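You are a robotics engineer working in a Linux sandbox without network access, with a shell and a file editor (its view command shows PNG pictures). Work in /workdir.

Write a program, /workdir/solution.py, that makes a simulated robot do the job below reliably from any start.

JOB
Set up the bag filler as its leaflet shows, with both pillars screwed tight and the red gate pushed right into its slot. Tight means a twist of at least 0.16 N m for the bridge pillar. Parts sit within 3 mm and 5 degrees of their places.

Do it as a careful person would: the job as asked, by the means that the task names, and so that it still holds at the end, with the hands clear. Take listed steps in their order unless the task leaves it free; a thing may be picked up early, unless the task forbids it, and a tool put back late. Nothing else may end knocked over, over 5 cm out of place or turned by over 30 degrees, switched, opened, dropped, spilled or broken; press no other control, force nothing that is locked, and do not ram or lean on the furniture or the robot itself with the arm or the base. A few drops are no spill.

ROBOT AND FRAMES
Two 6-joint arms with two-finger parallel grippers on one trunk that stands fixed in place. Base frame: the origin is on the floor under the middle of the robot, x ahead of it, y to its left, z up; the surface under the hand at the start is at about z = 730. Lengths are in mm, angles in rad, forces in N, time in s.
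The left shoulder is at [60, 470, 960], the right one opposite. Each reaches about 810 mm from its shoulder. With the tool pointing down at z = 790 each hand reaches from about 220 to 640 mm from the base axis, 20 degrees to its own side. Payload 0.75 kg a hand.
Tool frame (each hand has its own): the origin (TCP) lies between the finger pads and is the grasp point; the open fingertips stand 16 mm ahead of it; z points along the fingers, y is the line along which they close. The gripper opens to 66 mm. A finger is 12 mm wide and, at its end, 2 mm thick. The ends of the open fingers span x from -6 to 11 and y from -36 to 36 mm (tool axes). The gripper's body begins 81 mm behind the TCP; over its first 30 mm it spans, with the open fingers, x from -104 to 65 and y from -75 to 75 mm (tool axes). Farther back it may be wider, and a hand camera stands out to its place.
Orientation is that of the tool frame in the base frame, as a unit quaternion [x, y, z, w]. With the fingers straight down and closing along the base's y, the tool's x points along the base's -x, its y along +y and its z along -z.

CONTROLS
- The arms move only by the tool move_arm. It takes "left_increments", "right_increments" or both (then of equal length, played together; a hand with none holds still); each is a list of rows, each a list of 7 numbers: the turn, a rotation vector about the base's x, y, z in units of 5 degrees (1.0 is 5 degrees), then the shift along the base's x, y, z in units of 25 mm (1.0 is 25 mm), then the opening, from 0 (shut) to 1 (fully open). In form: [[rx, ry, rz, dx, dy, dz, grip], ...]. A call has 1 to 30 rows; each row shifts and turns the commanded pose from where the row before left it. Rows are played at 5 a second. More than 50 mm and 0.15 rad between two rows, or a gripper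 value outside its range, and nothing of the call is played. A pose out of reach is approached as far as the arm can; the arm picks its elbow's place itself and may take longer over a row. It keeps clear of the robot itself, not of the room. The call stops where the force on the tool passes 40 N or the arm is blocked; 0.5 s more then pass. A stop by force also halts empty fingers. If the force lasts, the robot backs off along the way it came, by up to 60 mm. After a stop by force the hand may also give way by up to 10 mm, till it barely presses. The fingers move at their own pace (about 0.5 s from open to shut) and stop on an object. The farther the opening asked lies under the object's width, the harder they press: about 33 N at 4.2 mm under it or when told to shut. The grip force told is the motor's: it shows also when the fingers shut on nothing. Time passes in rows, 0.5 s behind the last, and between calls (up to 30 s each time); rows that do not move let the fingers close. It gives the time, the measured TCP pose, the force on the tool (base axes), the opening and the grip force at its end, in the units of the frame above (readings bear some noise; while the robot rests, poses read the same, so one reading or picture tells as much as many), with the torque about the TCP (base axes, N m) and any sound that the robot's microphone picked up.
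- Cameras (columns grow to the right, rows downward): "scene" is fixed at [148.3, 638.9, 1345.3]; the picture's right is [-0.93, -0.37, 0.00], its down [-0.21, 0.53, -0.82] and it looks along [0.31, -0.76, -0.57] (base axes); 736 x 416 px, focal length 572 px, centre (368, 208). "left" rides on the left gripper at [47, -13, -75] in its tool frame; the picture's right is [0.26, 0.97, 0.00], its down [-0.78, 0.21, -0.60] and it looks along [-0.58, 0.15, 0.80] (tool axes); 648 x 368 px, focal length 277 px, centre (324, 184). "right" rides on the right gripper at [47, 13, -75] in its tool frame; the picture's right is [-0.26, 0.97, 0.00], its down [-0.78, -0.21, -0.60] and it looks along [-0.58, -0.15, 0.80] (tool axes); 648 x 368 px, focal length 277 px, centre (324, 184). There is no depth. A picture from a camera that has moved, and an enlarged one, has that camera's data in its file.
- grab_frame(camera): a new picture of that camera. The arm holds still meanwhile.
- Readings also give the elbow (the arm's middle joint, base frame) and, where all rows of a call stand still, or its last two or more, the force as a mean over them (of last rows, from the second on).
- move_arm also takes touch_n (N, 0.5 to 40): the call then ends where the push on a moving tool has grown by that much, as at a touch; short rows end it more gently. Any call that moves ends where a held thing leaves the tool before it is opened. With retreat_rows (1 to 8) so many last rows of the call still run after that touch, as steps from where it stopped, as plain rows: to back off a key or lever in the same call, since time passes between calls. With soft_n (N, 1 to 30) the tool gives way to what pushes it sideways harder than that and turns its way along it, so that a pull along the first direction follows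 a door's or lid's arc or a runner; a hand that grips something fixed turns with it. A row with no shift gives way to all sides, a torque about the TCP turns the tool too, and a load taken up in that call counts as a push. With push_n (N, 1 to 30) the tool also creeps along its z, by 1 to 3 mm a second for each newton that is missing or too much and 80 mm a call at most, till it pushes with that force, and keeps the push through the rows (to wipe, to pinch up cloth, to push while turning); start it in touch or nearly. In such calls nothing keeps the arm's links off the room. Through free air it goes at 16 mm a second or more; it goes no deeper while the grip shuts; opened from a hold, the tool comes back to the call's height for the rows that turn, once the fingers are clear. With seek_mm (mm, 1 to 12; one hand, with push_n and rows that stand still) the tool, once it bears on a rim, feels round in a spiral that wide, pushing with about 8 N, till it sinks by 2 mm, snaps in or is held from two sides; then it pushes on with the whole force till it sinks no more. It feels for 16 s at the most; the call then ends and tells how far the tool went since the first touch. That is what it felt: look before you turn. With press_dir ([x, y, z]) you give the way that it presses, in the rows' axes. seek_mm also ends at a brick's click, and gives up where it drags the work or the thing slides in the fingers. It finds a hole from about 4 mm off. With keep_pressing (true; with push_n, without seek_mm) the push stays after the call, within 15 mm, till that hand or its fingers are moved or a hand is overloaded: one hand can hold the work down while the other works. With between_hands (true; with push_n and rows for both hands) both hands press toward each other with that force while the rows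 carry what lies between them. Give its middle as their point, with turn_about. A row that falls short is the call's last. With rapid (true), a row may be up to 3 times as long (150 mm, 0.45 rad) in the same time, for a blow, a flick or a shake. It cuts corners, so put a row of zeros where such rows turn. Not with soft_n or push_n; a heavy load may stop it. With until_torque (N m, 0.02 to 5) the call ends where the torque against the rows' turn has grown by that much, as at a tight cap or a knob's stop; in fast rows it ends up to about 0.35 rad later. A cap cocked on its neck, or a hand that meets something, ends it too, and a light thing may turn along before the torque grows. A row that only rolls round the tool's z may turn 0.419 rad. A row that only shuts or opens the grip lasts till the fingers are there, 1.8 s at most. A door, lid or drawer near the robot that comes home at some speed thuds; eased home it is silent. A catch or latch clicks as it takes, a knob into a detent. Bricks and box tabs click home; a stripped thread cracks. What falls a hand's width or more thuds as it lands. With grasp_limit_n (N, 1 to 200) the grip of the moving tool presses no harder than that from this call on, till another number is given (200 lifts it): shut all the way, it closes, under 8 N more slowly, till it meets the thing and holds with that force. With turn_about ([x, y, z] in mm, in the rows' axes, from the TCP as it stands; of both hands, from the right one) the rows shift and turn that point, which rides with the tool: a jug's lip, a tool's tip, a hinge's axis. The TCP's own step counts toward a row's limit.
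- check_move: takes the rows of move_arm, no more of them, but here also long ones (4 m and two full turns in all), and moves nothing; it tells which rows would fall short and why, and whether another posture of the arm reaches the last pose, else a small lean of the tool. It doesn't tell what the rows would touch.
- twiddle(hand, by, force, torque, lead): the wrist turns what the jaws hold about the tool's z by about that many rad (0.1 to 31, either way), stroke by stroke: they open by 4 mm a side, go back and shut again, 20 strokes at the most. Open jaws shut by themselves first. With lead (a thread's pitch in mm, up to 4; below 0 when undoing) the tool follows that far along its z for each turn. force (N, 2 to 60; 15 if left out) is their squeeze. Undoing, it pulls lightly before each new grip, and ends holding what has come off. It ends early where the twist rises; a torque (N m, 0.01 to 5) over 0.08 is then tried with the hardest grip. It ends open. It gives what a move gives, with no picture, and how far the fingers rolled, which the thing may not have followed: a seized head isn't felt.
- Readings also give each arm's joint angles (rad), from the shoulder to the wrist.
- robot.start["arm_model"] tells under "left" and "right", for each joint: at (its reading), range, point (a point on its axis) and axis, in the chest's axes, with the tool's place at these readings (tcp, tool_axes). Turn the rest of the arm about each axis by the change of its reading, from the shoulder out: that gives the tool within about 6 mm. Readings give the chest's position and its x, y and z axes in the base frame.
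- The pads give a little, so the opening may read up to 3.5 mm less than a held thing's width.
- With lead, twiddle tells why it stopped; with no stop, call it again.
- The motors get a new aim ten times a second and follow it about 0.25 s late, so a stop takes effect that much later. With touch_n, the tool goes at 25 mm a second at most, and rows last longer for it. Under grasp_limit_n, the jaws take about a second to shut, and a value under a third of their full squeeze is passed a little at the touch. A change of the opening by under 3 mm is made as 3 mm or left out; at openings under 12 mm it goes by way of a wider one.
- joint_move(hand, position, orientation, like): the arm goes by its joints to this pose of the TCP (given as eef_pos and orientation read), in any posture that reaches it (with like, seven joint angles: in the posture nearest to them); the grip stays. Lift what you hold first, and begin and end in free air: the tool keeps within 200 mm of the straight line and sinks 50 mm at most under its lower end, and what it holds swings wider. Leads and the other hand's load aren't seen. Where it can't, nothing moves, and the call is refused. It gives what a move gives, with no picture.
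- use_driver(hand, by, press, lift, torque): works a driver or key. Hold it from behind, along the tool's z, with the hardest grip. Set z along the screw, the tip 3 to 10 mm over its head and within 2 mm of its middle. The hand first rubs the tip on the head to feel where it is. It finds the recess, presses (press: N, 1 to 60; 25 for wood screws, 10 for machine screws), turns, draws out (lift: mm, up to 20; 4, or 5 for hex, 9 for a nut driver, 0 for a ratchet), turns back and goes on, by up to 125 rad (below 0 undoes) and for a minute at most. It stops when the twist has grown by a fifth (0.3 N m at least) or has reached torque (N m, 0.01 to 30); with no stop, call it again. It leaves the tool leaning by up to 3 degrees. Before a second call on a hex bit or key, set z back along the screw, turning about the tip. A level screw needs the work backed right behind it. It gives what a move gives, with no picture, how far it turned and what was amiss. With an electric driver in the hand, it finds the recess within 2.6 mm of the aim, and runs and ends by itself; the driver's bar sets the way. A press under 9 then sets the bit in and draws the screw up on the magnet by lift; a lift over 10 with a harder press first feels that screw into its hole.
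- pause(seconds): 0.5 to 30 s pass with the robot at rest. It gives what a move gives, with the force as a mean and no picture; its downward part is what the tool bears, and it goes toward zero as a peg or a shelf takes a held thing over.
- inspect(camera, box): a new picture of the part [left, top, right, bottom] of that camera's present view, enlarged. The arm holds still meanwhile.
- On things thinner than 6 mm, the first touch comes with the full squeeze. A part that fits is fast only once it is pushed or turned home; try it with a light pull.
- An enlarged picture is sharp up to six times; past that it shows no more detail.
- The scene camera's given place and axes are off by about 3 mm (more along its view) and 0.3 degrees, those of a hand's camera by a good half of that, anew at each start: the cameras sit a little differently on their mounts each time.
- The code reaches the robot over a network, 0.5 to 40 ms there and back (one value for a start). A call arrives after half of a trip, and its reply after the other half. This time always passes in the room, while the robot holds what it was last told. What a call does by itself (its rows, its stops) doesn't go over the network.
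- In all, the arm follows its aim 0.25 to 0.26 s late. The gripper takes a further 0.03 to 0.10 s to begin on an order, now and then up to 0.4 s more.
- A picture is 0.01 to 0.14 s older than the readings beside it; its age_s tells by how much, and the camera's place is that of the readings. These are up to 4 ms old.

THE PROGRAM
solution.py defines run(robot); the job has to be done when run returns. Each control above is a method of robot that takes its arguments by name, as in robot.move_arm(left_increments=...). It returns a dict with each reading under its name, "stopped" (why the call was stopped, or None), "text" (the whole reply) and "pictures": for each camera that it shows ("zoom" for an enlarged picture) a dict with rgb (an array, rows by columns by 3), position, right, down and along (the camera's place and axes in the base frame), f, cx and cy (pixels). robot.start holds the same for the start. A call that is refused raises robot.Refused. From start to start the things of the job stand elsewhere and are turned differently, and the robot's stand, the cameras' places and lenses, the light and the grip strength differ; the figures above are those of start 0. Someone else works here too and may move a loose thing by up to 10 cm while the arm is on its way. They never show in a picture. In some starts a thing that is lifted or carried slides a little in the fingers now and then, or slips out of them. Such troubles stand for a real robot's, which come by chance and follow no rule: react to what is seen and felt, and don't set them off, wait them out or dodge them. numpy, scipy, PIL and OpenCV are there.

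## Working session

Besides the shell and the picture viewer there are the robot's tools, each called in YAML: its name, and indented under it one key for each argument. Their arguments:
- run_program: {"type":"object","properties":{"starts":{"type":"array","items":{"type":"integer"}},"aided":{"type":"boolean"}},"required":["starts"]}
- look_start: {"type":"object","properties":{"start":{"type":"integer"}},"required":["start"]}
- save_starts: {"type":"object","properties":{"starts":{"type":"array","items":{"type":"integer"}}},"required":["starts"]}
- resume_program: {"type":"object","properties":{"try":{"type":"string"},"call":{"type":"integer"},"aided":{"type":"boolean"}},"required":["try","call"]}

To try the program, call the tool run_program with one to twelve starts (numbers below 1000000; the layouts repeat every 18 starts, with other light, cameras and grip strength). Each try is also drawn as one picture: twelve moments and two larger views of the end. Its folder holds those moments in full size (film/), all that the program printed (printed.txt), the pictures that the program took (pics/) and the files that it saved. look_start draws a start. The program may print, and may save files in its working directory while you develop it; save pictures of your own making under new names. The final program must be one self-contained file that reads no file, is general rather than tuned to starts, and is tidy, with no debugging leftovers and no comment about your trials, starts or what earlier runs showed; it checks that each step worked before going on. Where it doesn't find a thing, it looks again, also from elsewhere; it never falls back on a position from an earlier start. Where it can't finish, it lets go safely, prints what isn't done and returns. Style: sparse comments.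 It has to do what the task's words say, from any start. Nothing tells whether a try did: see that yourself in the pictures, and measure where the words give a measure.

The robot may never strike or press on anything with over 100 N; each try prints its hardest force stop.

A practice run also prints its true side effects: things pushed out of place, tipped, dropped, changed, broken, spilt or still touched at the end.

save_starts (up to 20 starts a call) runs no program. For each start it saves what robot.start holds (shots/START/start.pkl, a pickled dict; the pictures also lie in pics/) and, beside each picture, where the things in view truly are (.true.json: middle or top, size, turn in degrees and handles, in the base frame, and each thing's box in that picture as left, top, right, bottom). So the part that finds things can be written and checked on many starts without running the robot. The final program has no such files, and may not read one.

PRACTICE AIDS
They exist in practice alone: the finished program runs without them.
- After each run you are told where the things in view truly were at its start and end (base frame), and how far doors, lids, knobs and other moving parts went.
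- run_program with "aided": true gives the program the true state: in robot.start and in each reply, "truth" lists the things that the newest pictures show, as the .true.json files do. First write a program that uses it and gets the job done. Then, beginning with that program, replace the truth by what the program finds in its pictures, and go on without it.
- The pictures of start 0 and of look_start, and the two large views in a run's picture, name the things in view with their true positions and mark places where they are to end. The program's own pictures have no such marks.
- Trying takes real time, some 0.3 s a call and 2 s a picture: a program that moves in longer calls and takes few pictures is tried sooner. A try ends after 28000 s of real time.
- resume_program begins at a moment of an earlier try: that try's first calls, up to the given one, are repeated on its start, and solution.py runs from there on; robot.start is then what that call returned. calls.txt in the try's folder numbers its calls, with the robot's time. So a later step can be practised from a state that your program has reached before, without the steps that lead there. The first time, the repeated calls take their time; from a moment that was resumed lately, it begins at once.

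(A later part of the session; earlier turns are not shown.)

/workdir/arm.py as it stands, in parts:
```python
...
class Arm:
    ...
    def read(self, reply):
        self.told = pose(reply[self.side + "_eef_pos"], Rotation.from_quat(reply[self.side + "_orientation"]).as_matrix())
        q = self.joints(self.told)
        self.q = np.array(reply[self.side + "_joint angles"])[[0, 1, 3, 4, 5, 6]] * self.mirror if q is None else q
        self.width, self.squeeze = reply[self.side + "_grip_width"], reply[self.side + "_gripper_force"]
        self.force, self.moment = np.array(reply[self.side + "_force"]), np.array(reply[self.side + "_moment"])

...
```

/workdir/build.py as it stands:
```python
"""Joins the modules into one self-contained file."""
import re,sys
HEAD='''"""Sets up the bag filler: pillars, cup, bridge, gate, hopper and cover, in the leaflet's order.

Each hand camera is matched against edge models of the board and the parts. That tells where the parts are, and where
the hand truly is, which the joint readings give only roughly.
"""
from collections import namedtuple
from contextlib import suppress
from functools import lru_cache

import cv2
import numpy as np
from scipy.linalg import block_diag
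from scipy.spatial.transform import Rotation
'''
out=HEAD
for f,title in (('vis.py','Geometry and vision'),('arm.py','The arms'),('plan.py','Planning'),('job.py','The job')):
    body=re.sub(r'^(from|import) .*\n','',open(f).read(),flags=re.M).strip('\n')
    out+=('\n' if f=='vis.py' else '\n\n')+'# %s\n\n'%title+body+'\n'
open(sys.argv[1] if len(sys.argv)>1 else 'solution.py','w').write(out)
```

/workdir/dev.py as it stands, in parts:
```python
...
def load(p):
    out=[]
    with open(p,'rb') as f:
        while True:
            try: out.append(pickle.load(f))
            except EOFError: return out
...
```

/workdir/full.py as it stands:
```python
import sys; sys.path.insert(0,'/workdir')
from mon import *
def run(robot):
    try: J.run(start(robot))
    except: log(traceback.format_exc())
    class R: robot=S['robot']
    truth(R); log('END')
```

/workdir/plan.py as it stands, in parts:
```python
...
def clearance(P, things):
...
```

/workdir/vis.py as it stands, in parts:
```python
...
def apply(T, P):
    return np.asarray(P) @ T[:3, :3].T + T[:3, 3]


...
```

```bash
cd /workdir && cp job.py tmp/job_v8.py && python3 ed.py <<'EOF'
@@ job.py
            clear = clearance(apply(part.T, [(0, 0, LEVELS[part.name])]), others[1:]) > 5
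====
            clear = clearance(apply(part.T, [(0, 0, LEVELS[part.name])]), others[1:]) > 5 and clearance(part.T[None, :3, 3], self.walls) > 0
@@ job.py
            with suppress(Trouble, self.robot.Refused):
                action()
====
            with suppress(Exception):
                action()
@@ job.py
    except Trouble as trouble:
        print("Not done
====
    except Exception as trouble:
        print("Not done
EOF
grep -n "clear = \|except Exception\|suppress(Exception" job.py; cat br.sh; cat ed.py | head -30
```

```text
FAIL job.py 0 '    except Trouble as trouble:\n        print("Not done\n'
ERRORS
238:            clear = clearance(apply(part.T, [(0, 0, LEVELS[part.name])]), others[1:]) > 5 and clearance(part.T[None, :3, 3], self.walls) > 0
685:            with suppress(Exception):
#!/bin/bash
# brief view of runs: br.sh 032
for d in /workdir/runs/$1*; do [ -f $d/mon.txt ] || continue; echo "=== $(basename $d) $(tail -1 $d/mon.txt | cut -c1-5)"; grep -E "${2:-STROKES|TIGHTEN|confirm|!!|PICK|\*\*|RECOVER|Not done}" $d/mon.txt | grep -v 'r=f(' | sed 's/  */ /g' | cut -c1-${3:-150}; done
"""usage: python3 ed.py < patch ; blocks: @@ file \n old \n ==== \n new"""
import sys
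ok=True
for blk in sys.stdin.read().split('@@ ')[1:]:
    f,rest=blk.split('\n',1); old,new=rest.split('====\n',1); s=open(f.strip()).read()
    if '\n....\n' in old:
        a,b=old.split('....\n'); i=s.find(a); j=s.find(b,i+len(a)) if i>=0 else -1
        if s.count(a)!=1 or j<0: print('FAIL range',f,repr(a[:60]),s.count(a)); ok=False; continue
        s=s[:i]+new+s[j+len(b):]
    elif s.count(old)!=1: print('FAIL',f,s.count(old),repr(old[:70])); ok=False; continue
    else: s=s.replace(old,new)
    open(f.strip(),'w').write(s)
print('ok' if ok else 'ERRORS')
```

```bash
cd /workdir && sed -i 's/^    except Trouble as trouble:$/    except Exception as trouble:/' job.py && grep -n "as trouble" job.py && cat mv.py && python3 mv.py 044 046 057 058 059 2>&1 | tail -40
```

```text
667:            except (Trouble, self.robot.Refused) as trouble:
709:    except Exception as trouble:
"""timing of moved-thing events: python3 mv.py run prefixes"""
import sys,glob,re
from dev import *
for pre in sys.argv[1:]:
  for d in sorted(glob.glob('runs/%s*'%pre)):
    try: txt=open(d+'/mon.txt').read().splitlines()
    except: continue
    ev=[(int(l.split()[0]),l) for l in txt if 'no longer where' in l or 'has moved' in l]
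    if not ev: continue
    L=load(d+'/log.pkl')
    for n,l in ev[:2]:
        name=re.search(r'the (\w+) (is no|has moved)',l).group(1); print(d[5:],n,l.split('Trouble')[1])
        for m in range(n-9,n+2):
            nm,k,r=L[m]; tr=r.get('truth') or []; tr=tr['things'] if isinstance(tr,dict) else tr
            b=[t for t in tr if t['name'].split()[-1]==name]
            if nm=='move_arm':
                side='left' if 'left_increments' in k else 'right'
                p=np.array(r[side+'_eef_pos']); print('    ',m,r['t'],len(k[side+'_increments']),'rows',p,b and (b[0]['centre'],int(b[0]['yaw']),b[0]['tilt']))
            elif nm=='grab_frame': print('    ',m,'pic',k['camera'],b and b[0]['centre'])
     549 695.2 1 rows [506.   61.4 830.5] ([387.0, 168.0, 758.0], -68, 0)
     550 696.1 1 rows [505.9  61.3 830.6] ([387.0, 168.0, 758.0], -68, 0)
     551 698.0 7 rows [504.4  63.1 869.9] ([387.0, 168.0, 758.0], -68, 0)
     552 pic left [387.0, 168.0, 758.0]
     553 701.8 12 rows [414.5 122.6 879.8] ([387.0, 168.0, 758.0], -68, 0)
     555 pic left [387.0, 168.0, 758.0]
     556 pic scene [387.0, 168.0, 758.0]
059_start52 410  the bridge is no longer where it was
     401 pic right [375.0, -128.0, 760.0]
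     402 pic scene [375.0, -128.0, 760.0]
     403 602.6 8 rows [ 371.1 -125.8  893.8] ([375.0, -128.0, 760.0], 61, 0)
     405 pic right [375.0, -128.0, 760.0]
     406 605.1 1 rows [ 370.9 -126.6  894.1] ([375.0, -128.0, 760.0], 61, 0)
     407 606.7 5 rows [ 373.2 -127.9  828. ] ([375.0, -128.0, 760.0], 61, 0)
     408 pic right [375.0, -128.0, 760.0]
     409 608.0 3 rows [ 372.3 -128.1  808.5] ([352.0, -148.0, 758.0], 61, 2)
     410 pic right [352.0, -148.0, 758.0]
     411 pic scene [352.0, -148.0, 758.0]
059_start53 384  the cup is no longer where it was
     375 575.6 1 rows [460.8 -41.9 824.6] ([370.0, 53.0, 758.0], -90, 0)
     376 577.4 1 rows [460.8 -41.9 824.7] ([370.0, 53.0, 758.0], -90, 0)
     377 579.4 7 rows [459.1 -43.3 862.1] ([370.0, 53.0, 758.0], -90, 0)
     378 pic right [370.0, 53.0, 758.0]
     379 582.8 10 rows [343.8  19.6 885. ] ([370.0, 53.0, 758.0], -90, 0)
     381 pic right [370.0, 53.0, 758.0]
     382 584.8 1 rows [345.4  21.4 888.7] ([370.0, 53.0, 758.0], -90, 0)
     383 586.4 5 rows [347.6  43.2 823.9] ([409.0, 61.0, 758.0], -93, 0)
     384 pic right [417.0, 63.0, 758.0]
     385 pic scene [432.0, 66.0, 758.0]
059_start54 63  the bridge is no longer where it was
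     54 80.1 1 rows [283.5  52.5 809.3] ([320.0, -50.0, 760.0], -90, 0)
     55 pic left [320.0, -50.0, 760.0]
     56 81.3 1 rows [283.3  52.8 809.6] ([320.0, -50.0, 760.0], -90, 0)
     57 82.7 1 rows [283.9  51.8 809.6] ([375.0, -69.0, 759.0], -86, 2)
     58 84.6 7 rows [283.6  51.8 848.5] ([375.0, -69.0, 759.0], -86, 2)
     59 pic left [375.0, -69.0, 759.0]
     60 89.5 20 rows [ 300.3  410.8 1012.6] ([375.0, -69.0, 759.0], -86, 2)
     62 95.2 22 rows [282.5  26.2 914.1] ([375.0, -69.0, 759.0], -86, 2)
     63 pic right [375.0, -69.0, 759.0]
     64 pic scene [375.0, -69.0, 759.0]
```

```bash
cd /workdir && cat > mv2.py <<'EOF'
"""compact list of moved-thing events: python3 mv2.py prefixes"""
import sys,glob,re
from dev import *
for pre in sys.argv[1:]:
  for d in sorted(glob.glob('runs/%s*'%pre)):
    try: txt=open(d+'/mon.txt').read().splitlines()
    except: continue
    ev=[(int(l.split()[0]),l) for l in txt if 'no longer where' in l or 'has moved' in l or 'slid' in l or 'slipped' in l or 'left the hand' in l]
    ev=[e for e in ev if '!!' in e[1]]
    if not ev: continue
    L=load(d+'/log.pkl')
    def tr(m):
        t=L[min(m,len(L)-1)][2].get('truth') or []
        return t['things'] if isinstance(t,dict) else t
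    T0=tr(0); b=[t for t in T0 if t['name']=='filler board'][0]['centre']
    for n,l in ev[:3]:
        name=re.search(r'the (\w+) ',l.split('Trouble')[1]).group(1)
        f=lambda T:[([int(t['centre'][0]-b[0]),int(t['centre'][1]-b[1]),int(t['centre'][2])],int(t['yaw']+90),t['tilt']) for t in T if t['name'].split()[-1]==name]
        after=[f(tr(m)) for m in range(n,n+6) if f(tr(m))]
        print(d[5:],n,l.split('Trouble')[1][:40],f(T0),'->',after[-1] if after else None)
EOF
python3 mv2.py 044 046 057 058 059 2>&1 | cut -c1-230
```

```text
044_start4 822  the cover is no longer where it was [([-71, -180, 754], 193, 0)] -> [([-75, -121, 754], 201, 0)]
044_start7 159  the pillar slid in the fingers [([100, 215, 788], 0, 0), ([100, 155, 788], 0, 0)] -> [([100, 216, 788], -8, 0), ([61, -68, 805], -39, 0)]
044_start7 500  the cover is no longer where it was [([-63, -205, 754], 41, 0)] -> [([-17, -174, 754], 41, 0)]
046_start13 405  the bridge is no longer where it was [([-80, 0, 760], 0, 0)] -> [([-107, -15, 759], -3, 7)]
046_start14 744  the gate is no longer where it was [([-44, 228, 763], 0, 0)] -> [([30, 1, 854], -1, 2)]
046_start15 583  the gate is no longer where it was [([-44, 228, 763], 0, 0)] -> [([18, 147, 751], 0, 0)]
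046_start17 653  the hopper has left the hand [([90, -190, 782], 0, 0)] -> [([61, 3, 882], -12, 0)]
046_start18 52  the pillar slid in the fingers [([100, 215, 788], 0, 0), ([100, 155, 788], 0, 0)] -> [([100, 215, 788], -3, 0), ([100, 155, 788], 0, 0)]
046_start19 700  the cover is no longer where it was [([-92, -177, 754], 150, 0)] -> [([-16, -167, 754], 157, 0)]
046_start8 418  the cup is no longer where it was [([-30, 153, 758], 0, 0)] -> [([-28, 92, 758], 0, 0)]
057_start26 807  the bridge has moved [([-80, 0, 760], 0, 0)] -> [([-86, -7, 760], 1, 0)]
057_start27 530  the gate is no longer where it was [([-44, 228, 763], 0, 0)] -> [([-25, 132, 751], -1, 0)]
057_start29 445  the cup is no longer where it was [([0, 145, 758], 34, 0)] -> [([-63, 170, 758], 29, 0)]
057_start31 464  the gate is no longer where it was [([-44, 228, 763], 0, 0)] -> [([-62, 167, 751], 2, 0)]
058_start34 431  the bridge is no longer where it was [([-77, 21, 760], 152, 0)] -> [([-91, -18, 760], 158, 0)]
058_start35 403  the cup is no longer where it was [([-30, 153, 758], 0, 0)] -> [([37, 181, 758], -1, 0)]
058_start37 691  the cover is no longer where it was [([-92, -177, 754], 150, 0)] -> [([-44, -198, 754], 148, 0)]
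058_start38 419  the bridge is no longer where it was [([-103, 106, 758], -4, 2)] -> [([-37, 105, 760], -17, 38)]
058_start41 96  the pillar slid in the fingers [([100, 215, 788], 0, 0), ([100, 155, 788], 0, 0)] -> [([-116, 107, 788], -18, 0), ([100, 155, 788], 0, 0)]
058_start41 135  the pillar slid in the fingers [([100, 215, 788], 0, 0), ([100, 155, 788], 0, 0)] -> [([-117, 107, 788], -16, 0), ([100, 155, 788], 0, 0)]
058_start42 689  the cover is no longer where it was [([-50, -173, 754], 203, 0)] -> [([10, -200, 754], 203, 0)]
059_start50 555  the cup is no longer where it was [([34, 145, 758], 12, 0)] -> [([-63, 168, 758], 22, 0)]
059_start52 410  the bridge is no longer where it was [([-77, 21, 760], 152, 0)] -> [([-98, 2, 758], 151, 2)]
059_start53 384  the cup is no longer where it was [([-30, 153, 758], 0, 0)] -> [([46, 168, 758], -6, 0)]
059_start54 63  the bridge is no longer where it was [([-80, 0, 760], 0, 0)] -> [([-25, -19, 759], 4, 2)]
```

```bash
cd /workdir && python3 build.py tmp/built_v2.py && python3 -c "import ast;ast.parse(open('tmp/built_v2.py').read())" && cp full.py solution.py
```

```text
(no output)
```

run_program:
  starts: [57,58,59,60,61,62,63,64,65,66,67,68]
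  aided: true

```text
start 57: the program ran to its end; ended at 776 s after 579 calls; force stops 0; side effects: none; picture: runs/062_start57/film.png
truly, at the start (base frame, mm): catch cup middle [370.0, 153.0, 758.0], turned -90.0 degrees; hopper bridge middle [320.0, 0.0, 760.0], turned -90.0 degrees; slide gate middle [356.0, 228.0, 763.0], turned -90.0 degrees; button hopper middle [490.0, -190.0, 782.0], turned -90.0 degrees; hopper cover middle [350.0, -190.0, 754.0], turned -90.0 degrees; bridge pillar middle [500.0, 215.0, 788.0], turned -90.0 degrees; bridge pillar middle [500.0, 155.0, 788.0], turned -90.0 degrees; filler board middle [400.0, 0.0, 744.0], turned -90.0 degrees; filler base middle [460.0, 0.0, 753.0], turned -90.0 degrees
truly, at the end (base frame, mm): catch cup middle [461.0, 0.0, 774.0], turned -111.0 degrees; hopper bridge middle [456.0, 1.0, 840.0], turned -90.0 degrees; slide gate middle [442.0, 0.0, 854.0], turned -89.0 degrees; button hopper middle [462.0, 1.0, 882.0], turned -56.0 degrees; hopper cover middle [462.0, 1.0, 925.0], turned -42.0 degrees; bridge pillar middle [460.0, 69.0, 805.0], turned -106.0 degrees; bridge pillar middle [461.0, -67.0, 805.0], turned -144.0 degrees
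The bag filler is set up.

start 58: the program ran to its end; ended at 902 s after 736 calls; force stops 0; side effects: none; picture: runs/062_start58/film.png
truly, at the start (base frame, mm): catch cup middle [420.0, 153.0, 758.0], turned -90.0 degrees; hopper bridge middle [370.0, 0.0, 760.0], turned -90.0 degrees; slide gate middle [406.0, 228.0, 763.0], turned -90.0 degrees; button hopper middle [540.0, -190.0, 782.0], turned -90.0 degrees; hopper cover middle [379.0, -180.0, 754.0], turned 103.0 degrees; bridge pillar middle [550.0, 215.0, 788.0], turned -90.0 degrees; bridge pillar middle [550.0, 155.0, 788.0], turned -90.0 degrees; filler board middle [450.0, 0.0, 744.0], turned -90.0 degrees; filler base middle [510.0, 0.0, 753.0], turned -90.0 degrees
truly, at the end (base frame, mm): catch cup middle [511.0, -2.0, 774.0], turned -122.0 degrees; hopper bridge middle [506.0, -1.0, 840.0], turned -91.0 degrees; slide gate middle [492.0, -2.0, 854.0], turned -90.0 degrees; button hopper middle [512.0, -2.0, 882.0], turned -57.0 degrees; hopper cover middle [512.0, -1.0, 925.0], turned -162.0 degrees; bridge pillar middle [511.0, 66.0, 805.0], turned -108.0 degrees; bridge pillar middle [510.0, -70.0, 805.0], turned -155.0 degrees
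The bag filler is set up.

start 59: the program ran to its end; ended at 1015 s after 862 calls; force stops 0; side effects: none; picture: runs/062_start59/film.png
truly, at the start (base frame, mm): catch cup middle [420.0, 103.0, 758.0], turned -90.0 degrees; hopper bridge middle [370.0, -50.0, 760.0], turned -90.0 degrees; slide gate middle [405.0, 178.0, 763.0], turned -90.0 degrees; button hopper middle [540.0, -240.0, 782.0], turned -90.0 degrees; hopper cover middle [330.0, -206.0, 754.0], turned -163.0 degrees; bridge pillar middle [550.0, 165.0, 788.0], turned -90.0 degrees; bridge pillar middle [550.0, 105.0, 788.0], turned -90.0 degrees; filler board middle [450.0, -50.0, 744.0], turned -90.0 degrees; filler base middle [510.0, -50.0, 753.0], turned -90.0 degrees; bag filler leaflet middle [736.0, -89.0, 863.0], turned -86.0 degrees
truly, at the end (base frame, mm): catch cup middle [509.0, -49.0, 774.0], turned -113.0 degrees; hopper bridge middle [504.0, -49.0, 840.0], turned -90.0 degrees; slide gate middle [490.0, -49.0, 854.0], turned -90.0 degrees; button hopper middle [509.0, -49.0, 882.0], turned -54.0 degrees; hopper cover middle [510.0, -49.0, 925.0], turned -90.0 degrees; bridge pillar middle [509.0, -118.0, 805.0], turned -143.0 degrees; bridge pillar middle [508.0, 18.0, 805.0], turned -101.0 degrees
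The bag filler is set up.

start 60: the program ran to its end; ended at 955 s after 783 calls; force stops 0; side effects: none; picture: runs/062_start60/film.png
truly, at the start (base frame, mm): catch cup middle [478.0, 44.0, 758.0], turned -121.0 degrees; hopper bridge middle [370.0, -100.0, 760.0], turned -90.0 degrees; slide gate middle [405.0, 128.0, 763.0], turned -90.0 degrees; button hopper middle [540.0, -290.0, 782.0], turned -90.0 degrees; hopper cover middle [400.0, -273.0, 754.0], turned 113.0 degrees; bridge pillar middle [550.0, 115.0, 788.0], turned -90.0 degrees; bridge pillar middle [550.0, 55.0, 788.0], turned -90.0 degrees; filler board middle [450.0, -100.0, 744.0], turned -90.0 degrees; filler base middle [510.0, -100.0, 753.0], turned -90.0 degrees
truly, at the end (base frame, mm): catch cup middle [511.0, -100.0, 774.0], turned -146.0 degrees; hopper bridge middle [506.0, -100.0, 840.0], turned -90.0 degrees; slide gate middle [492.0, -99.0, 854.0], turned -90.0 degrees; button hopper middle [512.0, -100.0, 882.0], turned -45.0 degrees; hopper cover middle [512.0, -99.0, 925.0], turned 77.0 degrees; bridge pillar middle [511.0, -168.0, 805.0], turned -142.0 degrees; bridge pillar middle [510.0, -32.0, 805.0], turned -87.0 degrees; filler board middle [450.0, -100.0, 744.0], turned -90.0 degrees
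The bag filler is set up.

start 61: the program ran to its end; ended at 720 s after 541 calls; force stops 0; side effects: none; picture: runs/062_start61/film.png
truly, at the start (base frame, mm): catch cup middle [422.0, -5.0, 758.0], turned -90.0 degrees; hopper bridge middle [320.0, -150.0, 760.0], turned -90.0 degrees; slide gate middle [356.0, 78.0, 763.0], turned -90.0 degrees; button hopper middle [490.0, -340.0, 782.0], turned -90.0 degrees; hopper cover middle [337.0, -355.0, 754.0], turned -49.0 degrees; bridge pillar middle [500.0, 65.0, 788.0], turned -90.0 degrees; bridge pillar middle [500.0, 5.0, 788.0], turned -90.0 degrees; filler base middle [460.0, -150.0, 753.0], turned -90.0 degrees; filler board middle [400.0, -150.0, 744.0], turned -90.0 degrees; bag filler leaflet middle [700.0, -56.0, 863.0], turned -96.0 degrees
truly, at the end (base frame, mm): catch cup middle [461.0, -149.0, 774.0], turned -131.0 degrees; hopper bridge middle [455.0, -149.0, 840.0], turned -90.0 degrees; slide gate middle [441.0, -149.0, 854.0], turned -90.0 degrees; button hopper middle [461.0, -149.0, 882.0], turned -74.0 degrees; hopper cover middle [460.0, -149.0, 925.0], turned -22.0 degrees; bridge pillar middle [459.0, -81.0, 805.0], turned -133.0 degrees; bridge pillar middle [460.0, -217.0, 805.0], turned -130.0 degrees; filler board middle [400.0, -150.0, 744.0], turned -90.0 degrees; filler base middle [460.0, -149.0, 753.0], turned -90.0 degrees
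The bag filler is set up.

start 62: the program ran to its end; ended at 944 s after 772 calls; force stops 0; side effects: none; picture: runs/062_start62/film.png
truly, at the start (base frame, mm): catch cup middle [420.0, 103.0, 758.0], turned -90.0 degrees; hopper bridge middle [370.0, -50.0, 760.0], turned -90.0 degrees; slide gate middle [406.0, 178.0, 763.0], turned -90.0 degrees; button hopper middle [540.0, -240.0, 782.0], turned -90.0 degrees; hopper cover middle [345.0, -231.0, 754.0], turned -151.0 degrees; bridge pillar middle [550.0, 165.0, 788.0], turned -90.0 degrees; bridge pillar middle [550.0, 105.0, 788.0], turned -90.0 degrees; filler board middle [450.0, -50.0, 744.0], turned -90.0 degrees; filler base middle [510.0, -50.0, 753.0], turned -90.0 degrees; bag filler leaflet middle [733.0, -125.0, 863.0], turned -93.0 degrees
truly, at the end (base frame, mm): catch cup middle [511.0, -49.0, 774.0], turned -137.0 degrees; hopper bridge middle [506.0, -49.0, 840.0], turned -90.0 degrees; slide gate middle [492.0, -49.0, 854.0], turned -90.0 degrees; button hopper middle [512.0, -49.0, 882.0], turned -59.0 degrees; hopper cover middle [512.0, -48.0, 925.0], turned -79.0 degrees; bridge pillar middle [511.0, -118.0, 805.0], turned -109.0 degrees; bridge pillar middle [511.0, 18.0, 805.0], turned -98.0 degrees
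The bag filler is set up.

start 63: the program ran to its end; ended at 864 s after 699 calls; force stops 0; side effects: none; picture: runs/062_start63/film.png
truly, at the start (base frame, mm): catch cup middle [370.0, 53.0, 758.0], turned -90.0 degrees; hopper bridge middle [320.0, -100.0, 760.0], turned -90.0 degrees; slide gate middle [356.0, 128.0, 763.0], turned -90.0 degrees; button hopper middle [490.0, -290.0, 782.0], turned -90.0 degrees; hopper cover middle [364.0, -270.0, 754.0], turned 94.0 degrees; bridge pillar middle [500.0, 115.0, 788.0], turned -90.0 degrees; bridge pillar middle [500.0, 55.0, 788.0], turned -90.0 degrees; filler base middle [460.0, -100.0, 753.0], turned -90.0 degrees; filler board middle [400.0, -100.0, 744.0], turned -90.0 degrees; bag filler leaflet middle [687.0, -124.0, 863.0], turned -89.0 degrees
truly, at the end (base frame, mm): catch cup middle [461.0, -99.0, 774.0], turned -131.0 degrees; hopper bridge middle [456.0, -99.0, 840.0], turned -90.0 degrees; slide gate middle [442.0, -99.0, 854.0], turned -90.0 degrees; button hopper middle [461.0, -99.0, 882.0], turned -76.0 degrees; hopper cover middle [460.0, -100.0, 925.0], turned 105.0 degrees; bridge pillar middle [461.0, -31.0, 805.0], turned -83.0 degrees; bridge pillar middle [461.0, -167.0, 805.0], turned -179.0 degrees; filler board middle [401.0, -100.0, 744.0], turned -90.0 degrees; filler base middle [461.0, -99.0, 753.0], turned -90.0 degrees
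The bag filler is set up.

start 64: the program ran to its end; ended at 997 s after 810 calls; force stops 0; side effects: none; picture: runs/062_start64/film.png
truly, at the start (base frame, mm): catch cup middle [436.0, 97.0, 758.0], turned -54.0 degrees; hopper bridge middle [355.0, -45.0, 758.0], turned 47.0 degrees; slide gate middle [405.0, 178.0, 763.0], turned -90.0 degrees; button hopper middle [540.0, -240.0, 782.0], turned -90.0 degrees; hopper cover middle [357.0, -187.0, 754.0], turned 0.0 degrees; bridge pillar middle [550.0, 165.0, 788.0], turned -90.0 degrees; bridge pillar middle [550.0, 105.0, 788.0], turned -90.0 degrees; filler board middle [450.0, -50.0, 744.0], turned -90.0 degrees; filler base middle [510.0, -50.0, 753.0], turned -90.0 degrees
truly, at the end (base frame, mm): catch cup middle [511.0, -51.0, 774.0], turned -102.0 degrees; hopper bridge middle [506.0, -50.0, 840.0], turned -90.0 degrees; slide gate middle [492.0, -49.0, 854.0], turned -90.0 degrees; button hopper middle [512.0, -49.0, 882.0], turned -88.0 degrees; hopper cover middle [512.0, -49.0, 925.0], turned 44.0 degrees; bridge pillar middle [510.0, -118.0, 805.0], turned -128.0 degrees; bridge pillar middle [511.0, 18.0, 805.0], turned -102.0 degrees
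The bag filler is set up.

start 65: the program ran to its end; ended at 823 s after 668 calls; force stops 0; side effects: none; picture: runs/062_start65/film.png
truly, at the start (base frame, mm): catch cup middle [400.0, 45.0, 758.0], turned -56.0 degrees; hopper bridge middle [320.0, -100.0, 760.0], turned -90.0 degrees; slide gate middle [355.0, 128.0, 763.0], turned -90.0 degrees; button hopper middle [490.0, -290.0, 782.0], turned -90.0 degrees; hopper cover middle [376.0, -280.0, 754.0], turned 176.0 degrees; bridge pillar middle [500.0, 115.0, 788.0], turned -90.0 degrees; bridge pillar middle [500.0, 55.0, 788.0], turned -90.0 degrees; filler board middle [400.0, -100.0, 744.0], turned -90.0 degrees; filler base middle [460.0, -100.0, 753.0], turned -90.0 degrees; bag filler leaflet middle [725.0, -38.0, 863.0], turned -89.0 degrees
truly, at the end (base frame, mm): catch cup middle [461.0, -98.0, 774.0], turned -96.0 degrees; hopper bridge middle [456.0, -98.0, 840.0], turned -90.0 degrees; slide gate middle [442.0, -98.0, 854.0], turned -90.0 degrees; button hopper middle [461.0, -98.0, 882.0], turned -99.0 degrees; hopper cover middle [460.0, -98.0, 925.0], turned 176.0 degrees; bridge pillar middle [460.0, -31.0, 805.0], turned -98.0 degrees; bridge pillar middle [461.0, -167.0, 805.0], turned -71.0 degrees; filler board middle [401.0, -99.0, 744.0], turned -90.0 degrees; filler base middle [460.0, -99.0, 753.0], turned -90.0 degrees
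The bag filler is set up.

start 66: the program ran to its end; ended at 810 s after 611 calls; force stops 0; side effects: none; picture: runs/062_start66/film.png
truly, at the start (base frame, mm): catch cup middle [415.0, 139.0, 758.0], turned 178.0 degrees; hopper bridge middle [309.0, 15.0, 760.0], turned 95.0 degrees; slide gate middle [355.0, 228.0, 763.0], turned -90.0 degrees; button hopper middle [490.0, -190.0, 782.0], turned -90.0 degrees; hopper cover middle [313.0, -189.0, 754.0], turned 116.0 degrees; bridge pillar middle [500.0, 215.0, 788.0], turned -90.0 degrees; bridge pillar middle [500.0, 155.0, 788.0], turned -90.0 degrees; filler board middle [400.0, 0.0, 744.0], turned -90.0 degrees; filler base middle [460.0, 0.0, 753.0], turned -90.0 degrees; bag filler leaflet middle [729.0, -42.0, 863.0], turned -106.0 degrees
truly, at the end (base frame, mm): catch cup middle [461.0, -1.0, 774.0], turned 157.0 degrees; hopper bridge middle [455.0, 0.0, 840.0], turned -90.0 degrees; slide gate middle [441.0, 0.0, 854.0], turned -90.0 degrees; button hopper middle [461.0, 0.0, 882.0], turned -101.0 degrees; hopper cover middle [462.0, -1.0, 925.0], turned 101.0 degrees; bridge pillar middle [460.0, 68.0, 805.0], turned -108.0 degrees; bridge pillar middle [460.0, -68.0, 805.0], turned -33.0 degrees
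The bag filler is set up.

start 67: the program ran to its end; ended at 819 s after 682 calls; force stops 0; side effects: none; picture: runs/062_start67/film.png
truly, at the start (base frame, mm): catch cup middle [370.0, 53.0, 758.0], turned -90.0 degrees; hopper bridge middle [320.0, -100.0, 760.0], turned -90.0 degrees; slide gate middle [355.0, 128.0, 763.0], turned -90.0 degrees; button hopper middle [490.0, -290.0, 782.0], turned -90.0 degrees; hopper cover middle [337.0, -270.0, 754.0], turned 86.0 degrees; bridge pillar middle [500.0, 115.0, 788.0], turned -90.0 degrees; bridge pillar middle [500.0, 55.0, 788.0], turned -90.0 degrees; filler board middle [400.0, -100.0, 744.0], turned -90.0 degrees; filler base middle [460.0, -100.0, 753.0], turned -90.0 degrees
truly, at the end (base frame, mm): catch cup middle [461.0, -98.0, 774.0], turned -131.0 degrees; hopper bridge middle [456.0, -99.0, 840.0], turned -90.0 degrees; slide gate middle [441.0, -99.0, 854.0], turned -91.0 degrees; button hopper middle [461.0, -99.0, 882.0], turned -51.0 degrees; hopper cover middle [462.0, -98.0, 925.0], turned 128.0 degrees; bridge pillar middle [460.0, -31.0, 805.0], turned -102.0 degrees; bridge pillar middle [460.0, -167.0, 805.0], turned -132.0 degrees; filler board middle [401.0, -99.0, 744.0], turned -90.0 degrees; filler base middle [460.0, -99.0, 753.0], turned -90.0 degrees
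The bag filler is set up.

start 68: the program ran to its end; ended at 977 s after 818 calls; force stops 0; side effects: none; picture: runs/062_start68/film.png
truly, at the start (base frame, mm): catch cup middle [484.0, 145.0, 758.0], turned -78.0 degrees; hopper bridge middle [324.0, -16.0, 758.0], turned 99.0 degrees; slide gate middle [405.0, 228.0, 763.0], turned -90.0 degrees; button hopper middle [540.0, -190.0, 782.0], turned -90.0 degrees; hopper cover middle [423.0, -192.0, 754.0], turned 70.0 degrees; bridge pillar middle [550.0, 215.0, 788.0], turned -90.0 degrees; bridge pillar middle [550.0, 155.0, 788.0], turned -90.0 degrees; filler board middle [450.0, 0.0, 744.0], turned -90.0 degrees; filler base middle [510.0, 0.0, 753.0], turned -90.0 degrees
truly, at the end (base frame, mm): catch cup middle [512.0, -2.0, 774.0], turned -84.0 degrees; hopper bridge middle [507.0, -2.0, 840.0], turned -89.0 degrees; slide gate middle [493.0, -2.0, 854.0], turned -90.0 degrees; button hopper middle [513.0, -2.0, 882.0], turned -54.0 degrees; hopper cover middle [514.0, -1.0, 925.0], turned -29.0 degrees; bridge pillar middle [511.0, 66.0, 805.0], turned -96.0 degrees; bridge pillar middle [513.0, -70.0, 805.0], turned -174.0 degrees
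The bag filler is set up.
```

```bash
cd /workdir && ./br.sh 062 '!!|Not done|stopped|TIGHTEN' 130 | grep -v TIGHTEN; grep -h TIGHTEN runs/062*/mon.txt | awk '{print $3}' | tr '\n' ' '; cat runs/062_start57/printed.txt | tail -5; ls runs/062_start57 | grep -v -E '^(l|o|s)[0-9]+' 
```

```text
=== 062_start57  579 
=== 062_start58  736 
=== 062_start59  862 
=== 062_start60  783 
=== 062_start61  541 
=== 062_start62  772 
=== 062_start63  699 
 182 !! lift Trouble the pillar slid in the fingers
=== 062_start64  810 
 760 !! watch Trouble the cover is no longer where it was
=== 062_start65  668 
=== 062_start66  611 
 560 !! watch Trouble the cover is no longer where it was
=== 062_start67  682 
=== 062_start68  818 
 37 !! lift Trouble the pillar slid in the fingers
0.07 0.30 0.07 0.28 0.30 0.28 0.07 0.29 0.16 0.25 0.23 0.23 0.04 0.31 0.29 0.11 0.30 0.28 0.10 0.19 0.27 0.08 0.28 0.31 0.29 0.06 0.30 0.10 0.28 0.11 0.28 0.00 0.31 0.08 0.29 0.30 0.11 0.31 0.29 0.05 0.28 0.30 The bag filler is set up.
calls.txt
film
film.png
log.pkl
mon.txt
pics
printed.txt
solution.py
state_19.pkl
state_197.pkl
state_345.pkl
state_382.pkl
state_422.pkl
state_500.pkl
state_539.pkl
state_576.pkl
state_578.pkl
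state_6.pkl
```

```bash
cd /workdir && grep -A3 TIGHTEN runs/062_start60/mon.txt runs/062_start59/mon.txt | grep -v -E 'look|settle|^--' | sed 's/  */ /g; s/runs.062_//' | cut -c1-330 | head -40; echo; for r in 044 046 057 058 059 062; do for d in runs/${r}_*; do echo -n "$(basename $d | cut -c10-):"; grep TIGHTEN $d/mon.txt | awk '{printf " %s",$3}'; echo -n " | "; done; echo; done
```

```text
start60/mon.txt: 196 TIGHTEN 0.04 [ 0.03 -0.03 0.03 -0. 0.03 0.01 0.07 0.01 0.08 -0. 0.05 0.03 0. 0.01 0.02 0.01 0.04 0.02]
start60/mon.txt- 202 grip 0 23.20 9.80 shift [-0.3 0.32 0.52 0.06 0.1 0.01]
start60/mon.txt- 205 grip 40 39.80 0.00 shift [ 0.19 -0.21 0.08 -0.16 -0.05 0. ]
start60/mon.txt: 224 TIGHTEN 0.31 [0.17 0.21 0.18 0.19 0.21 0.26 0.23 0.22 0.23 0.21 0.29 0.32]
start60/mon.txt- 226 height 0.00
start60/mon.txt- 226 STATE 226
start60/mon.txt: 489 TIGHTEN 0.29 [ 0.06 0.1 0.16 0.13 0.15 0.19 0.22 0.14 0.17 0.19 0.18 0.18 0.15 0.25 0.14 0.14 0.13 0.03 0.03 -0.02 0.01 0.1 0.17 0.09 0.26 0.31]
start60/mon.txt- 491 height 0.56
start60/mon.txt- 491 STATE 491
start59/mon.txt: 197 TIGHTEN 0.07 [ 0.04 0.1 0.02 0.09 0.05 0.06 0.08 -0. 0.05 0.08 0.03 0.02 0.01 0.06 0.05 0.07 0.04 0.05]
start59/mon.txt- 201 grip 0 23.20 12.00 shift [-2.11 -0.15 -1.59 -0.08 0.57 0.16]
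start59/mon.txt- 204 grip 40 40.30 0.10 shift [-0.34 -2.13 -0.38 -0.57 0.13 0.09]
start59/mon.txt: 220 TIGHTEN 0.29 [0.05 0.12 0.1 0.14 0.14 0.18 0.21 0.22 0.25 0.26 0.32]
start59/mon.txt- 222 height 0.00
start59/mon.txt- 222 STATE 222
start59/mon.txt: 455 TIGHTEN 0.16 [-0.04 0.03 0. -0. -0. -0.06 0.01 0.03 0. -0.01 0.02 -0.01 -0.02 0.05 0.12 0.16 0.16 0.16 0.16 0.15]
start59/mon.txt- 458 grip 0 22.80 11.80 shift [ 0.98 -0.7 0.2 -0.2 0.04 0.44]
start59/mon.txt- 461 grip 40 40.30 0.00 shift [-0.45 -1.13 1.26 -0.35 0.15 0.04]
start59/mon.txt: 498 TIGHTEN 0.25 [ 0.07 0.1 0.13 0.13 0.23 0.19 0.24 0.15 0.22 0.23 0.17 0.22 0.27 0.22 0.24 0.17 0.21 0.16 0.2 0.21 0.22 0.17 0.16 0.14 0.09 0.11 -0. -0.01 -0.01 0.05 0.15 0.13]
start59/mon.txt- 500 grip 0 23.40 12.30 shift [ 0.96 -0.1 0.67 0.15 -0.49 0.18]
start59/mon.txt- 503 grip 40 39.70 0.00 shift [ 0.31 -0.29 0.3 0. -0. 0.01]
start59/mon.txt: 540 TIGHTEN 0.23 [ 0.08 0.01 0.01 0.02 0.08 0.18 0.24 0.21 0.22 0.2 0.22 0.22 0.24 0.21 0.18 0.24 0.19 0.19 0.2 0.23 0.18 0.2 0.16 0.16 0.15 0.17 0.16 0.1 0.1 0.02 -0.01 0.06]
start59/mon.txt- 542 grip 0 23.40 11.80 shift [ 0.71 -0.98 0.64 0.09 -0.15 0.03]
start59/mon.txt- 545 grip 40 40.10 0.00 shift [ 0.48 -0.21 1.18 -0.16 -0.01 -0. ]
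start59/mon.txt: 564 TIGHTEN 0.23 [ 0.07 0.06 0.08 -0.1 0.01 0.03 0.11 0.15 0.2 0.2 0.23 0.18 0.24 0.22]
start59/mon.txt- 566 height 0.00
start59/mon.txt- 566 STATE 566

1: 0.09 0.19 0.26 0.33 | 2: 0.06 0.28 0.29 | 4: 0.31 0.29 | 5: 0.09 0.31 0.09 0.28 | 6: 0.09 0.18 0.29 0.01 0.30 | 7: 0.30 0.28 | 8: | 9: 0.29 0.31 | 
10: 0.08 0.29 0.05 0.27 0.24 0.26 | 11: 0.06 0.21 0.27 0.29 | 12: 0.29 0.29 | 13: 0.28 0.33 | 14: 0.30 0.30 | 15: 0.29 0.05 0.29 | 16: 0.29 0.29 | 17: 0.11 0.29 0.28 | 18: 0.11 0.29 0.30 | 19: 0.08 0.30 0.24 0.28 | 3: 0.28 0.28 | 8: 0.07 0.29 0.32 | 
21: 0.07 0.29 0.32 | 22: 0.28 0.32 | 23: 0.08 0.28 0.02 0.18 0.28 | 24: 0.30 0.29 | 25: 0.28 0.29 | 26: 0.08 0.10 0.28 0.28 | 27: 0.28 0.30 | 28: 0.06 0.29 0.00 0.32 | 29: 0.08 0.29 0.00 0.29 | 30: 0.09 0.29 0.28 | 31: 0.11 0.28 0.31 | 33: 0.05 0.29 0.30 | 
34: 0.08 0.28 0.30 | 35: 0.09 0.23 0.26 0.29 | 36: 0.10 0.28 0.32 | 37: 0.08 0.29 0.28 | 38: 0.07 0.29 0.29 | 39: 0.08 0.29 0.09 0.28 | 40: 0.32 0.28 | 41: 0.07 0.30 0.00 0.34 | 42: 0.11 0.30 0.28 | 43: 0.07 0.29 0.28 | 44: 0.06 0.07 0.28 0.28 | 45: 0.34 0.31 | 
38: 0.07 0.29 0.29 | 46: 0.06 0.30 0.10 0.36 | 47: 0.10 0.30 0.29 | 48: 0.10 0.30 0.29 | 49: 0.05 0.28 0.29 | 50: 0.30 0.29 | 51: 0.10 0.29 | 52: 0.05 0.29 0.29 | 53: 0.07 0.30 0.31 | 54: 0.06 0.28 0.28 | 55: 0.08 0.31 0.14 0.28 | 56: 0.09 0.28 0.30 | 
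57: 0.07 0.30 0.07 0.28 | 58: 0.30 0.28 | 59: 0.07 0.29 0.16 0.25 0.23 0.23 | 60: 0.04 0.31 0.29 | 61: 0.11 0.30 0.28 | 62: 0.10 0.19 0.27 0.08 0.28 | 63: 0.31 0.29 | 64: 0.06 0.30 0.10 0.28 | 65: 0.11 0.28 0.00 0.31 | 66: 0.08 0.29 0.30 | 67: 0.11 0.31 0.29 | 68: 0.05 0.28 0.30 | 
```

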